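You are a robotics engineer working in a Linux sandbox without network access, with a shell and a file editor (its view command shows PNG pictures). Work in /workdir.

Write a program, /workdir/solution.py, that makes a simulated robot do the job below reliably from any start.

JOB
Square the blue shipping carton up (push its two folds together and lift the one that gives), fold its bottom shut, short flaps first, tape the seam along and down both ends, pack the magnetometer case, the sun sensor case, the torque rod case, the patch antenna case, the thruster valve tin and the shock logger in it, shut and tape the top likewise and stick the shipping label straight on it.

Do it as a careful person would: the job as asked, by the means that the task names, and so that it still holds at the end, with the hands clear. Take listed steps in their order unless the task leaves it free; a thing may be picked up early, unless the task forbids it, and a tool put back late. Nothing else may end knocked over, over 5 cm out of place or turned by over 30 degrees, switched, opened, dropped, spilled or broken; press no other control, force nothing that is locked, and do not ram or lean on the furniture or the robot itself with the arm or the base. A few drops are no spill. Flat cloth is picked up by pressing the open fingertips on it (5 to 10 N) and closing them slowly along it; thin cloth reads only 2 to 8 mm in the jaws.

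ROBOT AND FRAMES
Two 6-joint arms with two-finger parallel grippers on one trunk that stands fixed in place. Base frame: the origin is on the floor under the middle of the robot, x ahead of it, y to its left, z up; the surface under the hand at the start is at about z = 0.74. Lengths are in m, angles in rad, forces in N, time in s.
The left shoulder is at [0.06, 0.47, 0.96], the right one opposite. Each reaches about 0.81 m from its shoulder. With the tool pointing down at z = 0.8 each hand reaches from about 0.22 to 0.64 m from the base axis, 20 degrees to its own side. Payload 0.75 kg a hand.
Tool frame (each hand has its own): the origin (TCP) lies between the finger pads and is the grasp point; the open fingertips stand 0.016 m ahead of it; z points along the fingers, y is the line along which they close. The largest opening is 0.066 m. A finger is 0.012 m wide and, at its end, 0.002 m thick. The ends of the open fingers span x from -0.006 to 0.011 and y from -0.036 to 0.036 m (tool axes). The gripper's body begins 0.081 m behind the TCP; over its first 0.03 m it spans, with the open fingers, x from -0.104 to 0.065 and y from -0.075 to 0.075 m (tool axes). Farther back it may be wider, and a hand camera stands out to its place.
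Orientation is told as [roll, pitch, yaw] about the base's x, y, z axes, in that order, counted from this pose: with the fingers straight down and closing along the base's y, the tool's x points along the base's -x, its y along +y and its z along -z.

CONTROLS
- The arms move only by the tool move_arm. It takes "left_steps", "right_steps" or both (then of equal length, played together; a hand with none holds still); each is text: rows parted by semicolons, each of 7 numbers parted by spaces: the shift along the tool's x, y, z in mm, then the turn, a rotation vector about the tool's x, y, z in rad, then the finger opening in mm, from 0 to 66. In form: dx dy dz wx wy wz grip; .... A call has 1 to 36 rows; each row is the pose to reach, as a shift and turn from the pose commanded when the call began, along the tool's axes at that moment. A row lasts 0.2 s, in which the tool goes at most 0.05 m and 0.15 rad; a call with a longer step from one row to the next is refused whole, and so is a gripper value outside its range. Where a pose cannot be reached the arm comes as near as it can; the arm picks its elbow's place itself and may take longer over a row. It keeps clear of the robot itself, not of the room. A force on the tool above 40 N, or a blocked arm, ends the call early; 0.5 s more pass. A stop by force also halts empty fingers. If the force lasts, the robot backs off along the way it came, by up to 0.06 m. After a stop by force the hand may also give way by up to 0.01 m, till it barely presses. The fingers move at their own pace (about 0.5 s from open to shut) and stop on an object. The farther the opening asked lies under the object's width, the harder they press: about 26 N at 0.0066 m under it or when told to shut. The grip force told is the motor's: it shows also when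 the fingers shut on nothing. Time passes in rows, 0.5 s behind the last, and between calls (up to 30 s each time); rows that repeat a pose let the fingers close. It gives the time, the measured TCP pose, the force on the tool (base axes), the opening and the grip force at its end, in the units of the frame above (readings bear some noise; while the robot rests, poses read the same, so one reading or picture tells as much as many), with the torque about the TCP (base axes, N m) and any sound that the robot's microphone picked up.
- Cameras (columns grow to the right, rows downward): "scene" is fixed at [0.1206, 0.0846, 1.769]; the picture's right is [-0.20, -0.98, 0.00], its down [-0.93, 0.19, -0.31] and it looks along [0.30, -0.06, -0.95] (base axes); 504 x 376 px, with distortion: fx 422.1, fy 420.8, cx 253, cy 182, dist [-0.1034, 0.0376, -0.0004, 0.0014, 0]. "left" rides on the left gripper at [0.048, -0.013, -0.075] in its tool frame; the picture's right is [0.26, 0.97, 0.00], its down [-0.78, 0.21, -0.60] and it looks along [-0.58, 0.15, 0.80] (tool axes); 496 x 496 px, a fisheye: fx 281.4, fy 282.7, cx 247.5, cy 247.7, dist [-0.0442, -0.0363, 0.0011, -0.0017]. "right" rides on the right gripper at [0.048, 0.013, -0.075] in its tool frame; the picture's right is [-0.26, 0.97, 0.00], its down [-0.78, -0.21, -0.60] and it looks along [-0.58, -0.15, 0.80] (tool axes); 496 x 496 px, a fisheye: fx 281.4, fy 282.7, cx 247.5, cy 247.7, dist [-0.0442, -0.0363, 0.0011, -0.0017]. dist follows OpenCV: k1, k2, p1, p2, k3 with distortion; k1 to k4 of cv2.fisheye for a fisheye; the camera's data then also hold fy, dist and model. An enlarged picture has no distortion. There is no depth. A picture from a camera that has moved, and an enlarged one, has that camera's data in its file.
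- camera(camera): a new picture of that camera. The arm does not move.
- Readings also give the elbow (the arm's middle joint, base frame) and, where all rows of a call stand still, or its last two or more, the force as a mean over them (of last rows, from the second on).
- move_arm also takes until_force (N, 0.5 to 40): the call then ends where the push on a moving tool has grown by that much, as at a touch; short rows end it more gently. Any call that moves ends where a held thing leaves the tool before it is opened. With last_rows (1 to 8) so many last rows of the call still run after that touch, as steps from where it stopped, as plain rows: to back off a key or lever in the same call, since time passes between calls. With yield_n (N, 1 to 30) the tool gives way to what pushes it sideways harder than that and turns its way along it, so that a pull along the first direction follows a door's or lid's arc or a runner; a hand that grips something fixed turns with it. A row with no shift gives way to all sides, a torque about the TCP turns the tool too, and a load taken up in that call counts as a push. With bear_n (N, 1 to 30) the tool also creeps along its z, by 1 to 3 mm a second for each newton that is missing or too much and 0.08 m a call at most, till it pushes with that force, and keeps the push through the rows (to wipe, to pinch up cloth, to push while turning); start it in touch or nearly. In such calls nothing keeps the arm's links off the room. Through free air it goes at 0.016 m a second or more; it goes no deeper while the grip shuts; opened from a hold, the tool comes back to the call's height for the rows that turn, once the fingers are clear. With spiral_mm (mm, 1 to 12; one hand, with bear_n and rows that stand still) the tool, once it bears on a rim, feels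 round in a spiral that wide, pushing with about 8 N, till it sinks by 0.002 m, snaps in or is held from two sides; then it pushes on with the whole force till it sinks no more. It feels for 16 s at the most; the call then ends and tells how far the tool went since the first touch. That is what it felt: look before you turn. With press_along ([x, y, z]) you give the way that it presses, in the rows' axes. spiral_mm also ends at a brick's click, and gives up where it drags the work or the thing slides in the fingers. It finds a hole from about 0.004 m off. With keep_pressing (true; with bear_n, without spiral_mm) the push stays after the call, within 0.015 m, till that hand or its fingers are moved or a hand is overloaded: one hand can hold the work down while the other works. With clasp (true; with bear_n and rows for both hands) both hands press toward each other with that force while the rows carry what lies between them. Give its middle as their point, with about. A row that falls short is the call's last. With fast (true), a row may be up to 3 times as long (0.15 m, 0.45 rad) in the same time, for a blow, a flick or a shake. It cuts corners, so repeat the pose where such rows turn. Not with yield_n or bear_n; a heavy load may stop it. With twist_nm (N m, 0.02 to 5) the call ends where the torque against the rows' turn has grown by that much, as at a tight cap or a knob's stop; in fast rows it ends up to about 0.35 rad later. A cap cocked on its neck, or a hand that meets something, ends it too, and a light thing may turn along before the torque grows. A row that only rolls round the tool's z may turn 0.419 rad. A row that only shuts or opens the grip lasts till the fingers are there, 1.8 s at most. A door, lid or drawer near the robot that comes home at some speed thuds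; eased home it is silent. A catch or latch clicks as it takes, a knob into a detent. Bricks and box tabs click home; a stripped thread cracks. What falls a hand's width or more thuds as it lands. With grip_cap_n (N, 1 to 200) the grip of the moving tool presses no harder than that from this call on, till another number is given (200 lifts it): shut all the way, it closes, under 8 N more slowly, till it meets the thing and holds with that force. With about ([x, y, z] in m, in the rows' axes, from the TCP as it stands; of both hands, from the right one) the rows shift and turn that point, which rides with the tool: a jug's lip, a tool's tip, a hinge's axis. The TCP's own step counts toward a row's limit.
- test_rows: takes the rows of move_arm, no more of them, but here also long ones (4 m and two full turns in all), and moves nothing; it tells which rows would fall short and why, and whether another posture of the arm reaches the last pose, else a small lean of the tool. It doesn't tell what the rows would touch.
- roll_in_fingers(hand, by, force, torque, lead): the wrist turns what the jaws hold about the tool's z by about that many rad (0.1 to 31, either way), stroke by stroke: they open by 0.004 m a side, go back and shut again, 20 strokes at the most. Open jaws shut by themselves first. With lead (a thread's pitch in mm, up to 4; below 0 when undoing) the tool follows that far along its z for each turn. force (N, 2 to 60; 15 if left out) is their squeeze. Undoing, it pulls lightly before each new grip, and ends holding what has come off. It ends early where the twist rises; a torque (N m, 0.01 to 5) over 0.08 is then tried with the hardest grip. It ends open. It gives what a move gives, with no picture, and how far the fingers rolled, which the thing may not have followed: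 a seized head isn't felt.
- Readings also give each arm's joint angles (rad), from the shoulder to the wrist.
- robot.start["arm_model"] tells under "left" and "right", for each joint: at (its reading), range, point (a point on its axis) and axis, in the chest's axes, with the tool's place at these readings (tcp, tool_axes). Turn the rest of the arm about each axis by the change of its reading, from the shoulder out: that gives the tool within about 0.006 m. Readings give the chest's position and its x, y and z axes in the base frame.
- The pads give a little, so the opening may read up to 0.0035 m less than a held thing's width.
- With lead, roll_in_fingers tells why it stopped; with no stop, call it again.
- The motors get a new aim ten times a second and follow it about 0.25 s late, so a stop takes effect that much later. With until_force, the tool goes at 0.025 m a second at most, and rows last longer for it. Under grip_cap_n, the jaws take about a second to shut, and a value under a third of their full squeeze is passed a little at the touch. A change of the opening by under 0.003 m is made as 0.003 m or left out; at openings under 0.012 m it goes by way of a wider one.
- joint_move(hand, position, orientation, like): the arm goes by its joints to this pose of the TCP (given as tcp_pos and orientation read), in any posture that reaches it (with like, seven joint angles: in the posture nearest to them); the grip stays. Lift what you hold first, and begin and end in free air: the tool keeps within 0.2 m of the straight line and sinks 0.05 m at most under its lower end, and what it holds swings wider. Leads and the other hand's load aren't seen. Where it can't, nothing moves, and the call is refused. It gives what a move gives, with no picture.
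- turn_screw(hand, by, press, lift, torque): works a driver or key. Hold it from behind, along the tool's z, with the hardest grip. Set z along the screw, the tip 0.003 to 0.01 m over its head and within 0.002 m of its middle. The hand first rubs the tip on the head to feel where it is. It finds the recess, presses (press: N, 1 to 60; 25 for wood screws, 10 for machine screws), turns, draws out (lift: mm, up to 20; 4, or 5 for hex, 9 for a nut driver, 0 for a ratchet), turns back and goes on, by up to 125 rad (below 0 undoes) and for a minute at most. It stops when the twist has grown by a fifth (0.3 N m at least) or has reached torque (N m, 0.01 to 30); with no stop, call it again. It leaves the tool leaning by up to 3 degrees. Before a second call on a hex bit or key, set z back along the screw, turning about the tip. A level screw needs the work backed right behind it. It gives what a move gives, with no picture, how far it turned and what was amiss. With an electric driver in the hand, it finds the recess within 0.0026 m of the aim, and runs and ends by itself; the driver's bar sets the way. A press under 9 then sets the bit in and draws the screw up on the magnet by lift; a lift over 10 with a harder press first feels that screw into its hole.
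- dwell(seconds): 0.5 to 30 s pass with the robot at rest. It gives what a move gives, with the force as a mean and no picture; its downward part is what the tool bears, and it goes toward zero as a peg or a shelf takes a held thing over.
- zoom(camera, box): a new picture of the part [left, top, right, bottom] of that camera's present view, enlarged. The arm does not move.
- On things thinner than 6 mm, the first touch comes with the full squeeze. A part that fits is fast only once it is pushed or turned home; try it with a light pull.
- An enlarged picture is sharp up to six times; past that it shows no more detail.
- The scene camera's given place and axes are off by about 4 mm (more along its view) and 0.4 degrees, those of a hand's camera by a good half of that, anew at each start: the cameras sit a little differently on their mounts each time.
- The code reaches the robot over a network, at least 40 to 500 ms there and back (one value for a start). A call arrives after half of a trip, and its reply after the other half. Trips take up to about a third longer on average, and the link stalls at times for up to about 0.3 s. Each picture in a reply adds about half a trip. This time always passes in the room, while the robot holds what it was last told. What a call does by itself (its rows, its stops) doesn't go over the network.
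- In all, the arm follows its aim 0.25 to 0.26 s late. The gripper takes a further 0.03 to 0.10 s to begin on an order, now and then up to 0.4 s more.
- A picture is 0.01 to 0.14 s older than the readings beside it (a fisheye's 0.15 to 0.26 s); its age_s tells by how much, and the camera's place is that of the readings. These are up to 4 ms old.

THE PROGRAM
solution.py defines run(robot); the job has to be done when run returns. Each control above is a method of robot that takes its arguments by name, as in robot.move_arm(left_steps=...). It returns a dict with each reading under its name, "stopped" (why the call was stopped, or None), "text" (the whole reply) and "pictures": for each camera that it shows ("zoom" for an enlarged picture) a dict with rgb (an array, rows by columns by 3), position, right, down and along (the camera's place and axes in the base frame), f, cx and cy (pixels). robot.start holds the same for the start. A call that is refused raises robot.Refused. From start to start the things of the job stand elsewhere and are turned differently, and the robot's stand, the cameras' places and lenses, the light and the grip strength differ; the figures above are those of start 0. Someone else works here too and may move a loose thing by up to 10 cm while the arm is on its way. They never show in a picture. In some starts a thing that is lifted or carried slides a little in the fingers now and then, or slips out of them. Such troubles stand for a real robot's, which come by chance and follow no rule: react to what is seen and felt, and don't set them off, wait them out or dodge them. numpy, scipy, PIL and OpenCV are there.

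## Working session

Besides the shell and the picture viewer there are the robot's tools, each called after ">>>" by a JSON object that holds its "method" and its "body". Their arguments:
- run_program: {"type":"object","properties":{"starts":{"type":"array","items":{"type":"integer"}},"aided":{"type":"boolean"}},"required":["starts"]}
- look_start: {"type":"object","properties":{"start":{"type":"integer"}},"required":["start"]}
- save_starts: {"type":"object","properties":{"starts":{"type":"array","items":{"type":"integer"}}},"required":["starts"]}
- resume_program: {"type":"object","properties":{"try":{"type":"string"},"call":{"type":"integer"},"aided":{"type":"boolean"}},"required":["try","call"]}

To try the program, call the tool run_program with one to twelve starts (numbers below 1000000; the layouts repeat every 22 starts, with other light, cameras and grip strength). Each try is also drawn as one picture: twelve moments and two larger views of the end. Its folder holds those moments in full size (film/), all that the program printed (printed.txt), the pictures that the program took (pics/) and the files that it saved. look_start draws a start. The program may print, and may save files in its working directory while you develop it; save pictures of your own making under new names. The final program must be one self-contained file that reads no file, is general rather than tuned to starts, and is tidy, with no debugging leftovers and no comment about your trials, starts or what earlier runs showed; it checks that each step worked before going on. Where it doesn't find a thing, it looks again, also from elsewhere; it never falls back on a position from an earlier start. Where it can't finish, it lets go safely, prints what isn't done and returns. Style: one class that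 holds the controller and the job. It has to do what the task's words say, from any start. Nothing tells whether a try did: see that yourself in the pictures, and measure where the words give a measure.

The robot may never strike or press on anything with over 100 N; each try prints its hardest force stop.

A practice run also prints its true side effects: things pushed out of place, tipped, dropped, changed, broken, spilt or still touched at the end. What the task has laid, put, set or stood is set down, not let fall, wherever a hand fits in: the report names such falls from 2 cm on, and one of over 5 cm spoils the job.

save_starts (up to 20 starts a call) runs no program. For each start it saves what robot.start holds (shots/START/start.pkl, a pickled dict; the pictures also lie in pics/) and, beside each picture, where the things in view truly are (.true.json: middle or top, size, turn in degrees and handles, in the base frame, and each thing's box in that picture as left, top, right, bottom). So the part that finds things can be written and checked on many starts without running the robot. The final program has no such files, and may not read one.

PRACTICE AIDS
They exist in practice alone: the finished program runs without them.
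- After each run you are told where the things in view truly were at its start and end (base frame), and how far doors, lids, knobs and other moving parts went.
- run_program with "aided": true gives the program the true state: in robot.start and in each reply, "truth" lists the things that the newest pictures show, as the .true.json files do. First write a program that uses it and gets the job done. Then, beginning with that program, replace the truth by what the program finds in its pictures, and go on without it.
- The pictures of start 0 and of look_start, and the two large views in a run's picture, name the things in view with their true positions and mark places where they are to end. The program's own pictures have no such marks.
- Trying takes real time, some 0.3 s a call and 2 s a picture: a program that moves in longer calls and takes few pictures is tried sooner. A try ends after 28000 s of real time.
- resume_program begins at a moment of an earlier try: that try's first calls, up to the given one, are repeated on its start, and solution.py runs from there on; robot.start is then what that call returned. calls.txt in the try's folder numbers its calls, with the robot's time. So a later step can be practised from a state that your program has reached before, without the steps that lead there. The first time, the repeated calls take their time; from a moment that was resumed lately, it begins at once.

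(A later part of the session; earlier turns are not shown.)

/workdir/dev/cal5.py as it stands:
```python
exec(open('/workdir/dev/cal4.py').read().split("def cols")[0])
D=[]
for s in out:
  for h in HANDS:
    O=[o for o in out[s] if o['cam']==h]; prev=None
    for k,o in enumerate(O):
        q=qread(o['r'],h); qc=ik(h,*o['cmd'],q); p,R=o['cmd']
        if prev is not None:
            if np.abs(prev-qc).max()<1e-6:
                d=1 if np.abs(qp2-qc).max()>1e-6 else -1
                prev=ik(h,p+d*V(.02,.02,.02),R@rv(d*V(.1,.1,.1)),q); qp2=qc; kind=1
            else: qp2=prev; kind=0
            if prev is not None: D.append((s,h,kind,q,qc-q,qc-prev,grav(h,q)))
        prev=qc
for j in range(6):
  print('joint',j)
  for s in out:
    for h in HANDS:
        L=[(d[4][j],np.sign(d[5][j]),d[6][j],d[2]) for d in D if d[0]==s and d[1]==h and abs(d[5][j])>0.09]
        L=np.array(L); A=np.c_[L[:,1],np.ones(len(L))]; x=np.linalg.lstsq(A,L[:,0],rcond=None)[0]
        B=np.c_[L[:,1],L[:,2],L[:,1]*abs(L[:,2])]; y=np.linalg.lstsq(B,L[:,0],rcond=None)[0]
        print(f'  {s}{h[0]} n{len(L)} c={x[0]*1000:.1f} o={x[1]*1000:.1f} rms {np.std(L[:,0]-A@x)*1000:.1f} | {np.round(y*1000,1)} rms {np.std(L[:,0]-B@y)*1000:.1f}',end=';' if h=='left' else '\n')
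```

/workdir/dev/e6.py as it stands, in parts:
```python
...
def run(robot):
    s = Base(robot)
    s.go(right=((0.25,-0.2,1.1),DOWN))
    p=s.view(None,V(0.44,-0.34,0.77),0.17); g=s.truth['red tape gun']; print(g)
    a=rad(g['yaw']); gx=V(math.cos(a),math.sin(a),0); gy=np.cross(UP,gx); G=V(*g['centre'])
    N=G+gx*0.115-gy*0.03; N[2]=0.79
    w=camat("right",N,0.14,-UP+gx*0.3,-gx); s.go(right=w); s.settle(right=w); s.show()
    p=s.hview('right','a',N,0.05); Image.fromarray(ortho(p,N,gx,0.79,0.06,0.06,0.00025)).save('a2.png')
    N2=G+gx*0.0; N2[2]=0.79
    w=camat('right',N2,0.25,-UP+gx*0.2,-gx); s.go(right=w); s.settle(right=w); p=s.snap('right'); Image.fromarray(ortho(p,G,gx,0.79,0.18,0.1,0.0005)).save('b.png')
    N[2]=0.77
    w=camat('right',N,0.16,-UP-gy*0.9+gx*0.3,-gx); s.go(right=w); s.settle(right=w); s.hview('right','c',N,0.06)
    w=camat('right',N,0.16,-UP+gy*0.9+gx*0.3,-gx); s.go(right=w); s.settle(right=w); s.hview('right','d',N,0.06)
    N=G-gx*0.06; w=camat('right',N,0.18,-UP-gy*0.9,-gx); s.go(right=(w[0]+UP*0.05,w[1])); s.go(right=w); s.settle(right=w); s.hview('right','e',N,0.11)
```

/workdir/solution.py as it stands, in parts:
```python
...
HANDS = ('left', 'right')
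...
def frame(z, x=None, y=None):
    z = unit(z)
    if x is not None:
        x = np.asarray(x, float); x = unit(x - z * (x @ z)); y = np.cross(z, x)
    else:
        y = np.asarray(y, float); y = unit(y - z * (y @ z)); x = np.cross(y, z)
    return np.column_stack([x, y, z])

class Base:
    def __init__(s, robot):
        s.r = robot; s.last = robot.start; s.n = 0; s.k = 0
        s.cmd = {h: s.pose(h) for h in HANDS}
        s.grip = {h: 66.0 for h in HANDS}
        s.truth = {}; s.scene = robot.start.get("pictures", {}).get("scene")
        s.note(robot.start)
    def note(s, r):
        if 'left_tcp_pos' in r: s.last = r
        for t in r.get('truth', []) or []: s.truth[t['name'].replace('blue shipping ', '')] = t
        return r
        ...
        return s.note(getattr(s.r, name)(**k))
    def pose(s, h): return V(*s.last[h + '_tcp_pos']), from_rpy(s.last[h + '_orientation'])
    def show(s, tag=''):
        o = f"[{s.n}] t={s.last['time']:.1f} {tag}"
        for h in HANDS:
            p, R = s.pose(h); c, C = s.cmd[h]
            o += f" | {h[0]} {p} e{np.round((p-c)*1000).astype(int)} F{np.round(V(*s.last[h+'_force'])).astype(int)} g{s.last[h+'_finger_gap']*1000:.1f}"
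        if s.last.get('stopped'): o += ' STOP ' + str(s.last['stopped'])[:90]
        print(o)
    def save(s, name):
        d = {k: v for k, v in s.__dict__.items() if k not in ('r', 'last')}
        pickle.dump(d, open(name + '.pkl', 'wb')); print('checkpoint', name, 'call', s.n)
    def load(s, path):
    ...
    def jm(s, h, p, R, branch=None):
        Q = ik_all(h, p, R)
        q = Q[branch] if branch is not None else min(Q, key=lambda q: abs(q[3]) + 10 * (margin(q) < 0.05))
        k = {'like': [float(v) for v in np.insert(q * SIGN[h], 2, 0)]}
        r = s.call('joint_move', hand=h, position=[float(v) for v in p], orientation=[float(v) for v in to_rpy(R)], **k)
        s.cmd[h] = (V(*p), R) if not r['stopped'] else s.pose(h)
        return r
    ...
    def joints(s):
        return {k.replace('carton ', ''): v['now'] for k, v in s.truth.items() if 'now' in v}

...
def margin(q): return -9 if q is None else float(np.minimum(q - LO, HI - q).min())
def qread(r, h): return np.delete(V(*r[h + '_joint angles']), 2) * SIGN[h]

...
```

```bash
cd /workdir/dev; sed -i 's/if o\[.cam.\]==h\]; prev=None/if o["cam"]==h]; prev=None; qp2=np.zeros(6)/' cal5.py; python3 cal5.py
```

```text
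joint 0
  2l n17 c=4.1 o=-0.0 rms 2.2 | [4.1 0.  0. ] rms 2.2;  2r n13 c=4.2 o=-0.5 rms 1.5 | [4. 0. 0.] rms 1.5
  5l n16 c=4.3 o=-0.4 rms 2.5 | [4.3 0.  0. ] rms 2.5;  5r n12 c=4.1 o=0.8 rms 1.0 | [4. 0. 0.] rms 1.0
  9l n14 c=4.5 o=-0.5 rms 2.8 | [4.5 0.  0. ] rms 2.8;  9r n10 c=4.7 o=-0.9 rms 2.1 | [4.3 0.  0. ] rms 2.1
joint 1
  2l n13 c=14.1 o=-19.4 rms 5.5 | [11.9 -2.4  0.7] rms 3.8;  2r n13 c=17.8 o=-21.2 rms 6.0 | [13.5 -2.6  0.7] rms 2.5
  5l n11 c=15.5 o=-18.9 rms 7.6 | [10.  -2.3  0.9] rms 2.0;  5r n13 c=13.6 o=-15.2 rms 4.5 | [10.1 -2.3  0.9] rms 1.1
  9l n13 c=16.3 o=-19.5 rms 8.2 | [ 8.  -2.5  1.3] rms 1.4;  9r n17 c=15.3 o=-18.1 rms 4.9 | [10.4 -2.5  1.1] rms 2.4
joint 2
  2l n16 c=10.1 o=-4.1 rms 5.7 | [-25.4  -0.8   6.7] rms 5.6;  2r n15 c=11.5 o=-4.0 rms 4.7 | [45.4 -0.7 -6.2] rms 4.6
  5l n18 c=11.3 o=-5.3 rms 3.3 | [37.7 -1.  -4.9] rms 3.1;  5r n13 c=11.6 o=-5.3 rms 2.0 | [45.8 -1.  -6.4] rms 1.8
  9l n17 c=11.7 o=-3.8 rms 3.2 | [-20.6  -0.7   6. ] rms 2.8;  9r n12 c=12.2 o=-4.6 rms 3.4 | [-10.   -0.8   4.2] rms 3.3
joint 3
  2l n16 c=7.3 o=-1.6 rms 4.2 | [  6.8 -12.9  -0.9] rms 3.7;  2r n15 c=6.7 o=3.4 rms 2.5 | [  5.1 -12.8   4.3] rms 1.5
  5l n20 c=7.8 o=-1.4 rms 5.0 | [ 5.9 -5.   8. ] rms 4.8;  5r n15 c=5.5 o=2.9 rms 2.5 | [  5.1 -11.2  -3.3] rms 2.2
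  9l n20 c=8.9 o=-0.7 rms 5.5 | [  7.  -15.3   2.7] rms 2.8;  9r n18 c=5.5 o=1.3 rms 3.1 | [  6.1 -12.   -9.1] rms 2.5
joint 4
  2l n18 c=6.4 o=-2.3 rms 4.8 | [  3.6 -15.   18. ] rms 4.5;  2r n13 c=7.0 o=-0.9 rms 3.7 | [  6.2 -15.2   1.1] rms 2.5
  5l n19 c=6.6 o=-2.1 rms 4.7 | [ 4.7 -3.6 11.7] rms 4.8;  5r n14 c=4.5 o=-1.2 rms 1.8 | [4.1 0.6 3.5] rms 1.9
  9l n22 c=6.2 o=-0.5 rms 3.6 | [ 6.8 -6.1 -4.6] rms 3.5;  9r n10 c=6.0 o=-0.8 rms 2.9 | [ 6.6 -9.4 -9.1] rms 2.7
joint 5
  2l n21 c=6.4 o=-0.6 rms 4.1 | [ 4.5 14.9 89.6] rms 3.8;  2r n21 c=6.5 o=0.2 rms 4.4 | [ 5.6 29.  36.9] rms 4.3
  5l n19 c=7.3 o=0.8 rms 5.7 | [  4.6 -23.2 104.5] rms 5.4;  5r n21 c=5.6 o=-0.2 rms 3.4 | [   7.7   62.6 -145.9] rms 2.8
  9l n18 c=7.0 o=-1.7 rms 5.4 | [  5.6 -11.1  29.9] rms 5.4;  9r n20 c=5.7 o=-0.2 rms 4.0 | [  6.1 -14.7 -33.6] rms 4.0
```

```bash
mkdir -p /workdir/src && cd /workdir/src && cat > 00_head.py <<'E'
"""Square up, tape, pack and label a shipping carton with two arms.

Poses are 4 x 4 matrices in the base frame. A hand's pose is that of the point between its fingertips.
"""
import math

import cv2
import numpy as np
from scipy.optimize import least_squares
from scipy.spatial.transform import Rotation

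LEFT, RIGHT = HANDS = ("left", "right")
UP = np.array([0.0, 0.0, 1.0])
TABLE = 0.74
rad = math.radians


class Failed(Exception):
    """A step of the job could not be done."""


# ---------------------------------------------------------------- geometry

def vec(*values):
    return np.array(values, float)


def unit(v):
    return np.asarray(v, float) / np.linalg.norm(v, axis=-1, keepdims=True)


def heading(angle):
    return vec(math.cos(angle), math.sin(angle), 0)


def azimuth(v):
    return math.atan2(v[1], v[0])


def wrap(angle, period=2 * math.pi):
    return (angle + period / 2) % period - period / 2


def rot(rotvec):
    return cv2.Rodrigues(np.asarray(rotvec, float))[0]


def rotvec(R):
    return Rotation.from_matrix(R).as_rotvec()


def pose(p=(0, 0, 0), R=None):
    T = np.eye(4)
    T[:3, 3] = p
    if R is not None:
        T[:3, :3] = R
    return T


def facing(p, z, x=None, y=None):
    """The pose at p with this z axis and with its x or y axis as near as can be to the one given."""
    z = unit(z)
    x = unit(np.cross(y if x is None else np.cross(z, x), z))
    return pose(p, np.column_stack([x, np.cross(z, x), z]))


def upright(p, yaw):
    return pose(p, rot(UP * yaw))


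def apply(T, points):
    return np.asarray(points, float) @ T[:3, :3].T + T[:3, 3]


def inverse(T):
    return pose(-T[:3, :3].T @ T[:3, 3], T[:3, :3].T)


def shifted(T, by):
    return pose(by) @ T


def backed(T, by):
    """The hand pose drawn back along its fingers."""
    return T @ pose((0, 0, -by))


def turned(T, by, about):
    R = rot(by)
    return pose(about - R @ about, R) @ T


def blend(A, B, t):
    return pose(A[:3, 3] + (B[:3, 3] - A[:3, 3]) * t, A[:3, :3] @ rot(rotvec(A[:3, :3].T @ B[:3, :3]) * t))


def apart(A, B):
    """Distance and angle between two poses."""
    return np.linalg.norm(B[:3, 3] - A[:3, 3]), np.linalg.norm(rotvec(A[:3, :3].T @ B[:3, :3]))


# ---------------------------------------------------------------- the arms
# Joints: azimuth, shoulder, elbow, forearm roll, wrist bend, tool roll; right-handed on both arms.

SHOULDER = {LEFT: vec(0.06, 0.47, 0.96), RIGHT: vec(0.06, -0.47, 0.96)}
JOINT_SIGN = {LEFT: vec(-1, 1, 1, -1, 1, -1), RIGHT: np.ones(6)}
JOINT_LOW = vec(-3.054, -1.815, 0.035, -3.054, -1.833, -3.054)
JOINT_HIGH = vec(3.054, 1.222, 3.107, 3.054, 2.199, 3.054)
UPPER_ARM, FOREARM, HAND, TIP = vec(0.06, 0, 0.3), 0.3, 0.2157, 0.016
FINGERS_DOWN = np.diag([-1.0, 1.0, -1.0])
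OPEN = 0.066


def chain(hand, q):
    """The fingertip pose, and a point on and the axis of each joint."""
    R, frames = np.eye(3), []
    for angle, axis in zip(q, np.eye(3)[[2, 1, 1, 2, 1, 2]]):
        R = R @ rot(axis * angle)
        frames.append((R, R @ axis))
    elbow = SHOULDER[hand] + frames[1][0] @ UPPER_ARM
    wrist = elbow + frames[2][0][:, 2] * FOREARM
    points = np.array([SHOULDER[hand], SHOULDER[hand], elbow, wrist, wrist, wrist])
    return pose(wrist + R[:, 2] * HAND, R), points, np.array([axis for _, axis in frames])


def forward(hand, q):
    return chain(hand, q)[0]


def joint_room(q):
    return min((q - JOINT_LOW).min(), (JOINT_HIGH - q).min())


def solve(hand, T, near=None):
    """Joint angles for a fingertip pose, nearest to the ones given, or None if it is out of reach."""
    w = T[:3, 3] - T[:3, 2] * HAND - SHOULDER[hand]
    d, upper, crank = np.linalg.norm(w), np.linalg.norm(UPPER_ARM), math.atan2(UPPER_ARM[0], UPPER_ARM[2])
    if not 0.1 < d < upper + FOREARM - 0.003:
        return None
    shoulder = math.atan2(math.hypot(w[0], w[1]), w[2]) - crank
    shoulder -= math.acos((upper ** 2 + d ** 2 - FOREARM ** 2) / (2 * upper * d))
    elbow = math.pi + crank - math.acos((upper ** 2 + FOREARM ** 2 - d ** 2) / (2 * upper * FOREARM))
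    M = (rot(UP * azimuth(w)) @ rot((0, shoulder + elbow, 0))).T @ T[:3, :3]
    q = vec(azimuth(w), shoulder, elbow, math.atan2(M[1, 2], M[0, 2]), math.acos(np.clip(M[2, 2], -1, 1)),
            math.atan2(M[2, 1], -M[2, 0]))
    both = [q, wrap(q * vec(1, 1, 1, 1, -1, 1) + vec(0, 0, 0, math.pi, 0, math.pi))]
    if near is None:
        both = sorted((q for q in both if joint_room(q) > 0.12), key=lambda q: abs(q[3]))
        return both[0] if both else None
    q = min((near + wrap(q - near) for q in both), key=lambda q: np.abs(q - near).sum())
    return q if joint_room(q) > 0.03 else None


def drag(hand, q, side):
    """How far each motor's aim has to lead its joint to bear the arm's weight and to beat the friction."""
    T, points, axes = chain(hand, q)
    masses = (((points[1] + points[2]) / 2, 1.2, 2), ((points[2] + points[3]) / 2, 0.9, 3), (points[3], 0.5, 4),
              (apply(T, (-0.01, 0, 0.08 - HAND)), 0.9, 6))
    weight = sum((np.cross(at - points, -9.81 * mass * UP) * axes).sum(1) * (np.arange(6) < borne_by)
                 for at, mass, borne_by in masses)
    friction = vec(4.2, 10 + 0.85 * abs(weight[1]), 11.3, 6, 6, 6)
    return (friction * side - vec(0, 2.45, 0.85, 12, 10, 0) * weight) / 1000

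E
cat > 30_motion.py <<'E'

class Packer:
    """The controller and the job."""

    def __init__(self, robot):
        self.robot = robot
        self.reading = robot.start
        self.calibration = np.zeros(len(PRIOR))
        self.doubt = np.diag(PRIOR ** 2)
        self.grip = {hand: OPEN for hand in HANDS}
        self.sent, self.joints, self.side = {}, {}, {}
        for hand in HANDS:
            self.restart_from_reading(hand)

    # ------------------------------------------------------------ moving

    def call(self, control, **arguments):
        reply = getattr(self.robot, control)(**arguments)
        if "left_tcp_pos" in reply:
            self.reading = reply
        return reply

    def read_pose(self, hand):
        R = Rotation.from_euler("xyz", self.reading[hand + "_orientation"]).as_matrix() @ FINGERS_DOWN
        return backed(pose(self.reading[hand + "_tcp_pos"], R), -TIP)

    def read_joints(self, hand):
        q = np.delete(self.reading[hand + "_joint angles"], 2) * JOINT_SIGN[hand]
        exact = solve(hand, self.read_pose(hand), q)
        return q if exact is None else exact

    def restart_from_reading(self, hand):
        self.sent[hand], self.joints[hand], self.side[hand] = self.read_pose(hand), self.read_joints(hand), np.zeros(6)

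    def offsets(self, hand):
        return self.calibration[OFFSETS[hand]]

    def at(self, hand):
        """Where the hand truly is."""
        return forward(hand, self.read_joints(hand) + self.offsets(hand))

    def aim(self, hand):
        """Where the hand was last told to be."""
        return forward(hand, self.joints[hand] + self.offsets(hand))

    def lag(self, hand):
        """How far something holds the fingertips off their aim."""
        return self.at(hand)[:3, 3] - self.aim(hand)[:3, 3]

    def gap(self, hand):
        return self.reading[hand + "_finger_gap"]

    def send(self, rows, **options):
        """Play rows of (joint angles, opening) for one hand or both. Tells whether they ran to their end."""
        aims = {}
        for hand in rows:
            aims[hand] = [(self.sent[hand], self.grip[hand])]
            for q, opening in rows[hand]:
                self.side[hand] = np.clip(self.side[hand] + (q - self.joints[hand]) / 0.0015, -1, 1)
                self.joints[hand], self.grip[hand] = q, opening
                aims[hand].append((forward(hand, q + drag(hand, q, self.side[hand])), opening))
        fine = {hand: [] for hand in rows}
        for i in range(len(aims[hand]) - 1):
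            steps = [apart(backed(a[i][0], TIP), backed(a[i + 1][0], TIP)) for a in aims.values()]
            parts = 1 + int((np.array(steps) / (0.048, 0.145)).max())
            for hand, a in aims.items():
                fine[hand] += [(blend(a[i][0], a[i + 1][0], (k + 1) / parts), a[i + 1][1]) for k in range(parts)]
        for first in range(0, len(fine[hand]), 36):
            text = {}
            for hand in rows:
                origin, lines = inverse(backed(self.sent[hand], TIP)), []
                for T, opening in fine[hand][first:first + 36]:
                    step = origin @ backed(T, TIP)
                    numbers = [*step[:3, 3] * 1000, *rotvec(step[:3, :3]), min(opening, OPEN) * 1000]
                    lines.append(" ".join(f"{n:.5f}" for n in numbers))
                    self.sent[hand] = T
                text[hand + "_steps"] = "; ".join(lines)
            if self.call("move_arm", **text, **options)["stopped"]:
                for hand in rows:
                    self.restart_from_reading(hand)
                return False
        return True

    def move(self, paths, speed=0.15, rest=0, **options):
        """Lead one hand or both through key poses, each a pose or a pair of pose and opening."""
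        keys = {}
        for hand, path in paths.items():
            keys[hand] = [(self.aim(hand), self.grip[hand])]
            for key in path if isinstance(path, list) else [path]:
                keys[hand].append(key if isinstance(key, tuple) else (key, keys[hand][-1][1]))
        rows = {hand: [(self.joints[hand], None)] for hand in paths}
        for i in range(len(keys[hand]) - 1):
            steps = [apart(k[i][0], k[i + 1][0]) for k in keys.values()]
            parts = 1 + int((np.array(steps) / (0.2 * speed, min(0.125, 1.2 * speed))).max())
            for hand, k in keys.items():
                for part in range(parts):
                    T = blend(k[i][0], k[i + 1][0], (part + 1) / parts)
                    q = solve(hand, T, rows[hand][-1][0] + self.offsets(hand))
                    if q is None:
                        raise Failed(f"the {hand} hand can't reach {np.round(T[:3, 3], 2)}")
                    rows[hand].append((q - self.offsets(hand), k[i + 1][1]))
        return self.send({hand: r[1:] + r[-1:] * rest for hand, r in rows.items()}, **options)

    def swing(self, hand, T, opening=None, near=None):
        """Take the hand to a pose by the straight way of its joints."""
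        goal = solve(hand, T, near)
        if goal is None:
            raise Failed(f"the {hand} hand can't reach {np.round(T[:3, 3], 2)}")
        start, goal = self.joints[hand], goal - self.offsets(hand)
        way = [forward(hand, start + (goal - start) * t) for t in np.linspace(0, 1, 9)]
        parts = 1 + int(8 * (np.array([apart(a, b) for a, b in zip(way, way[1:])]) / (0.042, 0.135)).max())
        opening = self.grip[hand] if opening is None else opening
        return self.send({hand: [(start + (goal - start) * (k + 1) / parts, opening) for k in range(parts)]})

    def set_grip(self, openings, **options):
        return self.send({hand: [(self.joints[hand], g)] * 3 for hand, g in openings.items()}, **options)

E
cat > 10_cam.py <<'E'

# What is calibrated on the way: the joints' zero points, then each camera's shift and turn on its mount.
OFFSETS = {LEFT: slice(0, 6), RIGHT: slice(6, 12)}
MOUNTS = {LEFT: slice(12, 18), RIGHT: slice(18, 24), "scene": slice(24, 30)}
PRIOR = vec(*[0.015, 0.012, 0.012, 0.045, 0.04, 0.04] * 2, *([0.0015] * 3 + [0.003] * 3) * 2,
            0.003, 0.003, 0.006, 0.005, 0.005, 0.005)

E
cat > dev.py <<'E'

import pickle
from PIL import Image
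np.set_printoptions(precision=3, suppress=True, linewidth=200)
class Dev(Packer):
    def __init__(s, robot):
        s.n = 0; s.truth = {}; s.note(robot.start); super().__init__(robot)
    def note(s, r):
        for t in r.get('truth', []) or []: s.truth[t['name'].replace('blue shipping ', '')] = t
    def call(s, control, **k):
        s.n += 1; r = super().call(control, **k); s.note(r)
        if r.get('stopped'): s.show('STOP ' + str(r['stopped'])[:100])
        return r
    def show(s, tag=''):
        o = f"[{s.n}] t={s.reading['time']:.0f} {tag}"
        for h in HANDS:
            o += f" | {h[0]} {s.at(h)[:3,3]} e{np.round(s.lag(h)*1000).astype(int)} F{np.round(s.reading[h+'_force']).astype(int)} g{s.gap(h)*1000:.1f}"
        print(o)
    def save(s, name):
        pickle.dump({k: v for k, v in s.__dict__.items() if k not in ('robot', 'reading')}, open(name + '.pkl', 'wb')); print('checkpoint', name, 'call', s.n)
    def load(s, path): s.__dict__.update(pickle.load(open(path, 'rb')))
    def shot(s, name, cam='scene', p=None, r=0.22):
        if p is None: pic = s.call('camera', camera=cam)['pictures'][cam]
        else:
            c = s.scene; d = np.asarray(p) - c['position']; z = d @ c['along']; u = vec(c['cx'], c['cy']) + c['f'] * vec(d @ c['right'], d @ c['down']) / z; k = c['f'] * r / z; H, W = c['rgb'].shape[:2]
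            pic = s.call('zoom', camera=cam, box=[int(v) for v in (max(0, u[0] - k * W / H), max(0, u[1] - k), min(W - 1, u[0] + k * W / H), min(H - 1, u[1] + k))])['pictures']['zoom']
        if name: Image.fromarray(pic['rgb']).save(name + '.png')
        return pic
    def state(s, tag=''):
        c = s.truth.get('carton'); g = s.truth.get('red tape gun')
        print(tag, 'carton', c and (c['centre'], c['yaw'], c['tilt']), ' '.join(''.join(w[0] for w in k.split()[1:]) + f"={v['now']:.0f}" for k, v in s.truth.items() if 'now' in v), 'gun', g and (g['centre'], g['yaw'], g['tilt']))
    def rep(s, name=None, p=(0.38, -0.02, 0.9), r=0.22): s.show(); s.shot(name, 'scene', p, r); s.state(name or '')
E
cat > mk.sh <<'E'
#!/bin/bash
cd /workdir/src; cat [0-8][0-9]_*.py dev.py "$@" > ../solution.py
E
chmod +x mk.sh
cat > dry.py <<'E'
#!/usr/bin/env python3
# dry run of solution.py on an ideal robot: only checks reach and row sizes
import sys, pickle, json, os, runpy, numpy as np
st=int(sys.argv[1]); M=runpy.run_path('/workdir/solution.py'); globals().update({k:v for k,v in M.items() if not k.startswith('__')})
class Refused(Exception): pass
class R:
    Refused=Refused
    def __init__(s):
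        s.start=dict(pickle.load(open(f'/workdir/shots/{st}/start.pkl','rb'))); s.start['truth']=[]
        p=Packer(s); s.P=dict(p.sent); s.q=dict(p.joints); s.t=0; s.g={h:0.066 for h in HANDS}
        if len(sys.argv)>2:
            d=pickle.load(open(sys.argv[2],'rb'))
            if 'sent' in d: s.P=dict(d['sent']); s.q={h:solve(h,s.P[h],d['joints'][h]) for h in HANDS}
            else: s.P={h:backed(pose(*d['cmd'][h]),-TIP) for h in HANDS}; s.q={h:solve(h,s.P[h]) for h in HANDS}
            s.start.update(s.rep())
    def rep(s):
        r={k:v for k,v in s.start.items() if k!='pictures'}; r['stopped']=None; r['time']=s.t; r['text']=''
        for h in HANDS:
            T=backed(s.P[h],TIP); r[h+'_tcp_pos']=list(T[:3,3]); r[h+'_orientation']=list(Rotation.from_matrix(T[:3,:3]@FINGERS_DOWN).as_euler('xyz')); r[h+'_joint angles']=list(np.insert(s.q[h]*JOINT_SIGN[h],2,0)); r[h+'_finger_gap']=s.g[h]
        return r
    def move_arm(s,**k):
        for h in HANDS:
            if h+'_steps' not in k: continue
            T0=backed(s.P[h],TIP); rows=[np.array(r.split(),float) for r in k[h+'_steps'].split(';')]
            for r in rows:
                T=T0@pose(r[:3]/1000,rot(r[3:6])); a,b=apart(backed(s.P[h],TIP),T)
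                if a>0.05 or b>0.15: print('ROW TOO LONG',h,a,b)
                T=backed(T,-TIP); q=solve(h,T,s.q[h])
                if q is None: print('UNREACHED',h,T[:3,3]); q=s.q[h]
                if np.abs(q-s.q[h]).max()>0.5: print('JUMP',h,s.q[h],q)
                s.P[h]=T; s.q[h]=q; s.g[h]=r[6]/1000
        s.t+=0.2*len(rows)+0.7; return s.rep()
    def dwell(s,seconds): s.t+=seconds; return s.rep()
    def camera(s,camera): return dict(s.rep(),pictures=s.start['pictures'])
    def zoom(s,camera,box): return dict(s.rep(),pictures={'zoom':s.start['pictures'][camera]})
os.makedirs('/tmp/dry',exist_ok=True); os.chdir('/tmp/dry'); r=R(); M['run'](r); print('dry ok',r.t)
E
chmod +x dry.py
cat > x1.py <<'E'
def run(robot):
    s = Dev(robot); d = pickle.load(open('/workdir/runs/035_start2/d5.pkl', 'rb')); s.n = d['n']; s.truth = d['truth']; s.scene = d['scene']
    for h in HANDS: s.sent[h] = backed(pose(*d['cmd'][h]), -TIP); s.grip[h] = d['grip'][h] / 1000
    s.calibration[:12] = np.radians([1.4, -0.5, 0.2, -4.1, -0.3, -1.0, -0.4, 0, -0.2, -0.4, 1.6, 1.5])
    C = vec(0.388, -0.035, 0.927); ex = heading(rad(-36)); eb = np.cross(UP, ex); u = -ex
    s.move({RIGHT: (s.aim(RIGHT), 0.04)}, rest=2); s.move({RIGHT: shifted(s.aim(RIGHT), UP * 0.06)}); s.show()
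    def W(h, phi, out=0):
        n, lean = (-eb, 25) if h == LEFT else (eb, 0)
        t = rad(np.interp(phi, [0, 90], [40, 30])); f = rad(phi); z = (n * math.sin(t) - UP * math.cos(t)) * math.cos(rad(lean)) - u * math.sin(rad(lean))
        dd = n * math.sin(f) + UP * math.cos(f); m = -n * math.cos(f) + UP * math.sin(f)
        return facing(C - n * 0.087 + u * 0.03 + dd * np.interp(phi, [0, 90], [0.065, 0.05]) + m * (0.004 + out), z, x=u if h == LEFT else n)
    for h in HANDS:
        s.move({h: shifted(s.aim(h), UP * (1.06 - s.aim(h)[2, 3]) + unit(SHOULDER[h] - C) * 0.06)})
        s.swing(h, shifted(W(h, 0, 0.07), UP * 0.05), 0); s.show(); s.move({h: W(h, 0, 0.03)}); s.show()
    s.move({h: [W(h, f) for f in range(0, 46, 5)] for h in HANDS}, speed=0.05); s.rep('a')
    s.move({h: [W(h, f) for f in range(50, 91, 5)] + [W(h, 90, -0.008)] for h in HANDS}, speed=0.05); s.rep('b'); s.save('d6')
    R = facing(C, -UP * math.cos(rad(40)) - u * math.sin(rad(40)), x=u); T0 = s.aim(LEFT); t1 = C + u * 0.06; t1[2] = T0[2, 3]
    def S(t):
        Q = blend(T0, R, t); Q[:3, 3] = T0[:3, 3] + (t1 - T0[:3, 3]) * t + UP * 0.033 * t * abs(Q[2, 1]); return Q, OPEN * t
    s.move({RIGHT: shifted(s.aim(RIGHT), -u * 0.1)}, speed=0.05); s.rep('c')
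    s.move({LEFT: [S(t) for t in np.linspace(0.1, 1, 10)]}, speed=0.05); s.show(); s.move({RIGHT: shifted(s.aim(RIGHT), UP * 0.1 - eb * 0.08)}); s.rep('s'); s.save('d7')
E
./mk.sh x1.py; ./dry.py 2 /workdir/runs/035_start2/d5.pkl | tail -4 | cut -c1-200
```

```text
[155] t=3  | l [0.255 0.064 0.966] e[0 0 0] F[ 0  0 -1] g66.0 | r [ 0.372 -0.132  1.057] e[0 1 8] F[0 0 0] g40.0
[157] t=8  | l [0.461 0.112 1.052] e[ 2 -1 10] F[ 0  0 -1] g0.0 | r [ 0.372 -0.132  1.057] e[0 1 8] F[0 0 0] g40.0
[158] t=9  | l [0.433 0.078 0.994] e[-2 -2  2] F[ 0  0 -1] g0.0 | r [ 0.372 -0.132  1.057] e[0 1 8] F[0 0 0] g40.0Traceback (most recent call last):
  File "/workdir/src/./dry.py", line 36, in <module>
    os.makedirs('/tmp/dry',exist_ok=True); os.chdir('/tmp/dry'); r=R(); M['run'](r); print('dry ok',r.t)
                                                                        ~~~~~~~~^^^
  File "/workdir/solution.py", line 333, in run
    s.swing(h, shifted(W(h, 0, 0.07), UP * 0.05), 0); s.show(); s.move({h: W(h, 0, 0.03)}); s.show()
    ~~~~~~~^^^^^^^^^^^^^^^^^^^^^^^^^^^^^^^^^^^^^^^^^
  File "/workdir/solution.py", line 278, in swing
    raise Failed(f"the {hand} hand can't reach {np.round(T[:3, 3], 2)}")
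<run_path>.Failed: the right hand can't reach [ 0.27 -0.15  1.04]
```

```bash
cd /workdir/src; sed -i 's/x=u if h == LEFT else n)/x=u)/' x1.py; ./mk.sh x1.py; ./dry.py 2 /workdir/runs/035_start2/d5.pkl | tail -4 | cut -c1-200
```

```text
[169] t=26  | l [0.338 0.002 0.924] e[-2  1  1] F[ 0  0 -1] g66.0 | r [ 0.375 -0.176  1.034] e[-1 -5 11] F[0 0 0] g0.0
s carton ([0.337, -0.105, 0.876], -36.0, 90) lw=92 rw=92 bw=88 ltf=-0 rbf=91 lbf=93 bbf=-1 btf=1 rtf=0 fbf=1 ftf=1 gun ([0.442, -0.338, 0.769], 5.0, 0)
checkpoint d7 call 170
dry ok 26.5
```

>>> {"method": "resume_program", "body": {"try": "035_start2", "call": 153, "aided": true}}

```text
start 2: the program ran to its end; ended at 281 s after 17 calls; force stops 0; side effects: ship carton back bottom is still touched; ship carton front bottom is still touched; picture: runs/037_start2/film.png
truly, at the start (base frame, m): blue shipping carton middle [0.418, 0.073, 0.742], turned -103.0 degrees; magnetometer case middle [0.372, 0.307, 0.754], turned 64.0 degrees; blue shipping carton inside top [0.374, 0.083, 0.828], turned -103.0 degrees; sun sensor case middle [0.615, 0.26, 0.753], turned -177.0 degrees; torque rod case middle [0.668, 0.43, 0.754], turned -19.0 degrees; patch antenna case middle [0.534, 0.288, 0.751], turned 175.0 degrees; thruster valve tin middle [0.454, 0.323, 0.756], turned -95.0 degrees; shock logger middle [0.411, 0.509, 0.75], turned -163.0 degrees; shipping label middle [0.696, -0.345, 0.815], turned -66.0 degrees; blue shipping carton back bottom flap middle [0.288, -0.072, 0.752], turned to 0.0 degrees (shut 90.0, open 0.0); blue shipping carton back wall middle [0.38, -0.093, 0.752], turned to 178.0 degrees (shut 90.0, open 0.0); blue shipping carton front bottom flap middle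 [0.326, 0.094, 0.742], turned to 0.0 degrees (shut 90.0, open 0.0); blue shipping carton left bottom flap middle [0.338, 0.127, 0.749], turned to 0.0 degrees (shut 90.0, open 0.0); blue shipping carton back top flap middle [0.471, -0.114, 0.752], turned to 0.0 degrees (shut 90.0, open 0.0); blue shipping carton left wall middle [0.426, 0.107, 0.749], turned to 2.0 degrees (shut 90.0, open 0.0); blue shipping carton front top flap middle [0.509, 0.052, 0.742], turned to 0.0 degrees (shut 90.0, open 0.0)
truly, at the end (base frame, m): blue shipping carton middle [0.341, -0.111, 0.877], turned -33.0 degrees; magnetometer case middle [0.372, 0.307, 0.754], turned 64.0 degrees; blue shipping carton inside top [0.389, -0.039, 0.921], turned -33.0 degrees; sun sensor case middle [0.615, 0.26, 0.753], turned -177.0 degrees; torque rod case middle [0.668, 0.43, 0.754], turned -19.0 degrees; patch antenna case middle [0.534, 0.288, 0.751], turned 175.0 degrees; thruster valve tin middle [0.454, 0.323, 0.756], turned -95.0 degrees; shock logger middle [0.411, 0.509, 0.75], turned -163.0 degrees; shipping label middle [0.696, -0.345, 0.815], turned -66.0 degrees; blue shipping carton left bottom flap middle [0.322, 0.008, 0.921], turned to 92.7 degrees (shut 90.0, open 0.0); blue shipping carton back bottom flap middle [0.408, 0.001, 0.927], turned to 90.3 degrees (shut 90.0, open 0.0); blue shipping carton left wall middle [0.285, 0.03, 0.876], turned to 92.1 degrees (shut 90.0, open 0.0); blue shipping carton front bottom flap middle [0.365, -0.075, 0.927], turned to 90.3 degrees (shut 90.0, open 0.0); blue shipping carton back wall middle [0.432, 0.037, 0.877], turned to 87.9 degrees (shut 90.0, open 0.0); blue shipping carton right bottom flap middle [0.451, -0.082, 0.922],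 turned to 91.3 degrees (shut 90.0, open 0.0); blue shipping carton left top flap middle [0.285, 0.03, 0.786], turned to -0.0 degrees (shut 90.0, open 0.0)
truly, parts that move: blue shipping carton back bottom flap turns from 90 (shut) to 0 (open) degrees: 0 at the start, -1.1 to 90.3 on the way, 90.3 at the end; blue shipping carton back wall turns from 90 (shut) to 0 (open) degrees: 178 at the start, 87.9 to 178 on the way, 87.9 at the end; blue shipping carton front bottom flap turns from 90 (shut) to 0 (open) degrees: 0 at the start, 0 to 90.3 on the way, 90.3 at the end; blue shipping carton left bottom flap turns from 90 (shut) to 0 (open) degrees: 0 at the start, 0 to 156.1 on the way, 92.7 at the end; blue shipping carton back top flap turns from 90 (shut) to 0 (open) degrees: 0 at the start, 0 to 0.1 on the way, 0.1 at the end; blue shipping carton left wall turns from 90 (shut) to 0 (open) degrees: 2 at the start, 2 to 92.1 on the way, 92.1 at the end; blue shipping carton front top flap turns from 90 (shut) to 0 (open) degrees: 0 at the start, 0 to 0 on the way, 0 at the end; blue shipping carton right bottom flap turns from 90 (shut) to 0 (open) degrees: 91.4 at the start, 91.3 to 91.4 on the way, 91.3 at the end
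[155] t=256  | l [0.255 0.065 0.95 ] e[0 1 0] F[ 1 -4 -1] g66.0 | r [ 0.372 -0.133  1.059] e[-1 -1  0] F[-6 -6 -5] g40.4
[157] t=261  | l [0.459 0.114 1.043] e[1 2 1] F[-6  3 -2] g0.0 | r [ 0.373 -0.132  1.06 ] e[0 0 1] F[-5 -4 -2] g40.4
[158] t=262  | l [0.434 0.081 0.992] e[-1  1  0] F[ 2 -1  3] g0.0 | r [ 0.373 -0.132  1.06 ] e[0 0 1] F[-4 -5 -2] g40.4
[160] t=265  | l [0.433 0.081 0.991] e[-2  0 -1] F[1 0 2] g0.0 | r [ 0.27  -0.149  1.04 ] e[ 1 -2 -2] F[3 3 1] g0.0
[161] t=267  | l [0.433 0.081 0.99 ] e[-2  0 -2] F[ 1 -1  2] g0.0 | r [ 0.293 -0.115  0.993] e[1 0 1] F[-2 -5  0] g0.0
[162] t=270  | l [0.403 0.031 0.975] e[10  8  4] F[5 5 7] g0.0 | r [ 0.334 -0.058  0.975] e[0 0 5] F[-6 -8  2] g0.0
a carton ([0.337, -0.105, 0.876], -36.0, 90) lw=92 rw=92 bw=88 ltf=-0 rbf=91 lbf=93 bbf=35 btf=0 rtf=0 fbf=42 ftf=1 gun ([0.442, -0.338, 0.769], 5.0, 0)
[164] t=273  | l [0.386 0.009 0.933] e[ 1 -4 10] F[ 3 -4  7] g0.0 | r [ 0.344 -0.044  0.932] e[2 3 9] F[2 4 7] g0.0
b carton ([0.335, -0.107, 0.876], -36.0, 90) lw=92 rw=92 bw=88 ltf=-0 rbf=91 lbf=93 bbf=89 btf=0 rtf=0 fbf=90 ftf=1 gun ([0.442, -0.338, 0.769], 5.0, 0)
checkpoint d6 call 165
[166] t=276  | l [0.387 0.01  0.932] e[ 1 -3  9] F[ 4 -2  8] g0.0 | r [ 0.417 -0.096  0.932] e[-6 10  9] F[-8 -1  7] g0.0
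c carton ([0.343, -0.111, 0.876], -33.0, 90) lw=92 rw=92 bw=88 ltf=-0 rbf=91 lbf=93 bbf=90 btf=0 rtf=0 fbf=90 ftf=1 gun ([0.442, -0.338, 0.769], 5.0, 0)
[168] t=279  | l [0.347 0.003 0.933] e[ 7  3 10] F[5 0 8] g66.0 | r [ 0.421 -0.099  0.931] e[-2  7  8] F[-6 -3  6] g0.0
[169] t=281  | l [0.343 0.001 0.932] e[4 0 9] F[ 4  0 11] g65.9 | r [ 0.374 -0.173  1.021] e[-2 -2 -2] F[4 4 2] g0.0
s carton ([0.341, -0.111, 0.877], -33.0, 90) lw=92 rw=92 bw=88 ltf=-0 rbf=91 lbf=93 bbf=90 btf=0 rtf=0 fbf=90 ftf=1 gun ([0.442, -0.338, 0.769], 5.0, 0)
checkpoint d7 call 170
```

```bash
cd /workdir/src; cat > /tmp/g1.py <<'E'
exec(open('/workdir/src/00_head.py').read())
np.set_printoptions(precision=2,suppress=True,linewidth=200)
import itertools
ROLLER=vec(0.137,-0.05,0); GRASP=vec(-0.05,-0.018,0)
def gun(at,u,tau):
    x=-UP*math.cos(tau)-u*math.sin(tau); T=facing((0,0,0),np.cross(UP,u),x=x); T[:3,3]=at-T[:3,:3]@ROLLER; return T
def path(C,u):
    P=[(-0.16,-0.05,0),(-0.134,-0.05,0),(-0.134,0.012,0),(-0.07,0.012,8),(0,0.012,20),(0.07,0.012,33),(0.134,0.012,45),(0.134,-0.05,45),(0.14,-0.055,30),(0.16,-0.05,20)]
    return [gun(C+u*a+UP*b,u,rad(t)) for a,b,t in P]
def branches(h,T):
    q=solve(h,T,vec(0,0,1.5,0,0.0,0)*1)
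    out=[]
    for n in (vec(.8,0,1.5,1.5,1,1.5),vec(.8,0,1.5,-1.5,-1,-1.5),vec(.8,0,1.5,1.5,-1,-1.5),vec(.8,0,1.5,-1.5,1,1.5),vec(.8,0,1.5,1.5,1,-1.5),vec(.8,0,1.5,-1.5,-1,1.5),vec(.8,0,1.5,1.5,-1,1.5),vec(.8,0,1.5,-1.5,1,-1.5)):
        q=solve(h,T,n)
        if q is not None and not any(np.allclose(q,o) for o in out): out.append(q)
    return out
for opt in (-1,1):
 for beta in (0,25,50):
  H=turned(facing(GRASP+UP*-0.015,-UP,x=(opt,0,0)),vec(0,-rad(beta),0),GRASP)
  print('opt',opt,'beta',beta)
  for C in (vec(0.39,-0.04,0.927),vec(0.39,-0.1,0.927),vec(0.34,-0.04,0.927)):
    line=''
    for az in range(90,211,15):
        K=[T@H for T in path(C,heading(rad(az)))]; K=[blend(a,b,t) for a,b in zip(K,K[1:]) for t in (0,.25,.5,.75)]; best='    --     '; bs=-1
        for q in branches(RIGHT,K[0]):
            Q=[q]
            for T in K:
                q=solve(RIGHT,T,q)
                if q is None: break
                Q.append(q)
            else:
                m=min(joint_room(q) for q in Q); sg=min(abs(q[4]) for q in Q)
                if min(m,sg)>bs: bs=min(m,sg); best=f'{az}:{m:.2f}/{sg:.2f}'
        line+=' '+best
    print(C[:2],line)
E
python3 /tmp/g1.py
```

```text
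opt -1 beta 0
[ 0.39 -0.04]      --          --          --          --          --          --      180:0.32/0.70     --          --     
[ 0.39 -0.1 ]      --      105:0.35/0.65     --          --          --          --      180:0.43/0.74     --          --     
[ 0.34 -0.04]      --          --      120:0.14/0.54     --          --          --      180:0.12/0.63 195:0.16/0.93     --     
opt -1 beta 25
[ 0.39 -0.04]      --          --          --          --          --          --          --          --          --     
[ 0.39 -0.1 ]      --          --          --          --          --          --          --          --          --     
[ 0.34 -0.04]      --          --          --          --          --          --          --          --          --     
opt -1 beta 50
[ 0.39 -0.04]      --          --          --          --          --          --          --          --          --     
[ 0.39 -0.1 ]      --          --          --          --          --          --          --          --          --     
[ 0.34 -0.04]      --          --          --          --          --          --          --          --          --     
opt 1 beta 0
[ 0.39 -0.04]      --          --      120:0.42/0.49 135:0.69/0.45 150:0.84/0.47 165:0.62/0.55 180:0.32/0.70     --          --     
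[ 0.39 -0.1 ]      --      105:0.35/0.65 120:0.63/0.48 135:0.85/0.48 150:0.87/0.51 165:0.63/0.58 180:0.43/0.74     --          --     
[ 0.34 -0.04]      --          --      120:0.43/0.54 135:0.69/0.47 150:0.90/0.47 165:0.76/0.53 180:0.53/0.63 195:0.16/0.93     --     
opt 1 beta 25
[ 0.39 -0.04]      --          --          --      135:0.59/0.25 150:0.89/0.24 165:0.65/0.15     --          --          --     
[ 0.39 -0.1 ]      --          --      120:0.48/0.05 135:0.79/0.26 150:0.96/0.21 165:0.73/0.12 180:0.15/0.02     --          --     
[ 0.34 -0.04]      --          --          --      135:0.58/0.18 150:0.87/0.24 165:0.82/0.18     --          --          --     
opt 1 beta 50
[ 0.39 -0.04]      --          --          --          --      150:0.71/0.95     --          --          --          --     
[ 0.39 -0.1 ]      --          --          --      135:0.56/0.82 150:0.86/0.88 165:0.57/0.73     --          --          --     
[ 0.34 -0.04]      --          --          --          --      150:0.68/0.90 165:0.69/0.85     --          --          --     
```

```bash
cd /workdir/src; cat > x2.py <<'E'
ROLLER=vec(0.137,-0.05,0)
def run(robot):
    s = Dev(robot); s.load('/workdir/runs/037_start2/d7.pkl')
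    G = upright((0.442, -0.338, 0.769), rad(5)); b = rad(30)
    s.H = facing((-0.042, -0.018, -0.019), (math.sin(b), 0, -math.cos(b)), x=(1, 0, 0)); T = G @ s.H
    s.move({RIGHT: shifted(s.aim(RIGHT), vec(0, -0.1, 0.02))})
    near = vec(0.3, 0, 2, 0, 1, -2.8); print(solve(RIGHT, T, near))
    s.swing(RIGHT, shifted(backed(T, 0.08), UP * 0.1), 0.05, near); s.move({RIGHT: backed(T, 0.06)}); s.show(); s.shot('h0', RIGHT)
    s.move({RIGHT: T}, speed=0.05); s.show(); s.set_grip({RIGHT: 0}); s.shot('h1', RIGHT); s.rep('a', G[:3, 3]); s.save('g0')
    s.move({RIGHT: shifted(T, UP * 0.02)}, speed=0.05); s.rep(None, G[:3, 3])
    T1 = turned(shifted(T, UP * 0.12), G[:3, 1] * b, T[:3, 3] + UP * 0.12)
    s.move({RIGHT: T1}, speed=0.05); s.rep('b', G[:3, 3]); s.move({RIGHT: shifted(T1, UP * 0.1)}); s.shot('h2', RIGHT); s.rep('c', G[:3, 3]); s.call('dwell', seconds=5); s.rep(None, G[:3, 3]); s.save('g1')
E
./mk.sh x2.py; ./dry.py 2 /workdir/runs/037_start2/d7.pkl | grep -v -e '^\[1' -e carton | cut -c1-200
```

```text
None
JUMP right [ 0.455 -0.032  2.566 -0.959  0.185 -1.894] [ 0.451  0.089  2.578 -1.605  0.145 -1.239]
checkpoint g0 call 178
JUMP right [ 0.41   0.24   2.483 -2.121  0.155 -0.753] [ 0.398  0.198  2.424 -1.372  0.107 -1.514]
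JUMP right [ 0.398  0.198  2.424 -1.372  0.107 -1.514] [ 0.387  0.165  2.384 -0.667  0.167 -2.23 ]
checkpoint g1 call 187
dry ok 23.6
```

```bash
cd /workdir/src; cat > x2.py <<'E'
ROLLER=vec(0.137,-0.05,0)
def run(robot):
    s = Dev(robot); s.load('/workdir/runs/037_start2/d7.pkl')
    G = upright((0.442, -0.338, 0.769), rad(5))
    s.H = facing((-0.05, -0.018, -0.017), -UP, x=(1, 0, 0)); T = G @ s.H
    s.move({RIGHT: shifted(s.aim(RIGHT), vec(0, -0.1, 0.02))})
    near = vec(0.3, 0, 2, 0, 1, -2.8); print(solve(RIGHT, T, near))
    s.swing(RIGHT, backed(T, 0.2), 0.05, near); s.move({RIGHT: backed(T, 0.06)}); s.show(); s.shot('h0', RIGHT)
    s.move({RIGHT: T}, speed=0.05); s.show(); s.set_grip({RIGHT: 0}, grip_cap_n=10); s.shot('h1', RIGHT); s.rep('a', G[:3, 3]); s.save('g0')
    nose = apply(G, (0.145, -0.05, -0.029)); pad = backed(T, TIP)[:3, 3]
    def A(b): return shifted(T, apply(turned(pose(), G[:3, 1] * rad(b), nose), pad) - pad)
    s.move({RIGHT: [A(b) for b in (10, 20)]}, speed=0.05); s.rep(None, G[:3, 3])
    s.move({RIGHT: [A(b) for b in (30, 38)]}, speed=0.05); s.rep('b', G[:3, 3]);  s.set_grip({RIGHT: 0}, grip_cap_n=200); s.show()
    s.move({RIGHT: shifted(A(38), UP * 0.1)}, speed=0.05); s.shot('h2', RIGHT); s.rep('c', G[:3, 3]); s.call('dwell', seconds=5); s.rep(None, G[:3, 3]); s.save('g1')
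E
./mk.sh x2.py; ./dry.py 2 /workdir/runs/037_start2/d7.pkl | grep -v -e '^\[1' -e carton | cut -c1-200
```

```text
[ 0.318  0.413  2.102  0.     0.627 -2.911]
checkpoint g0 call 178
checkpoint g1 call 188
dry ok 26.7
```

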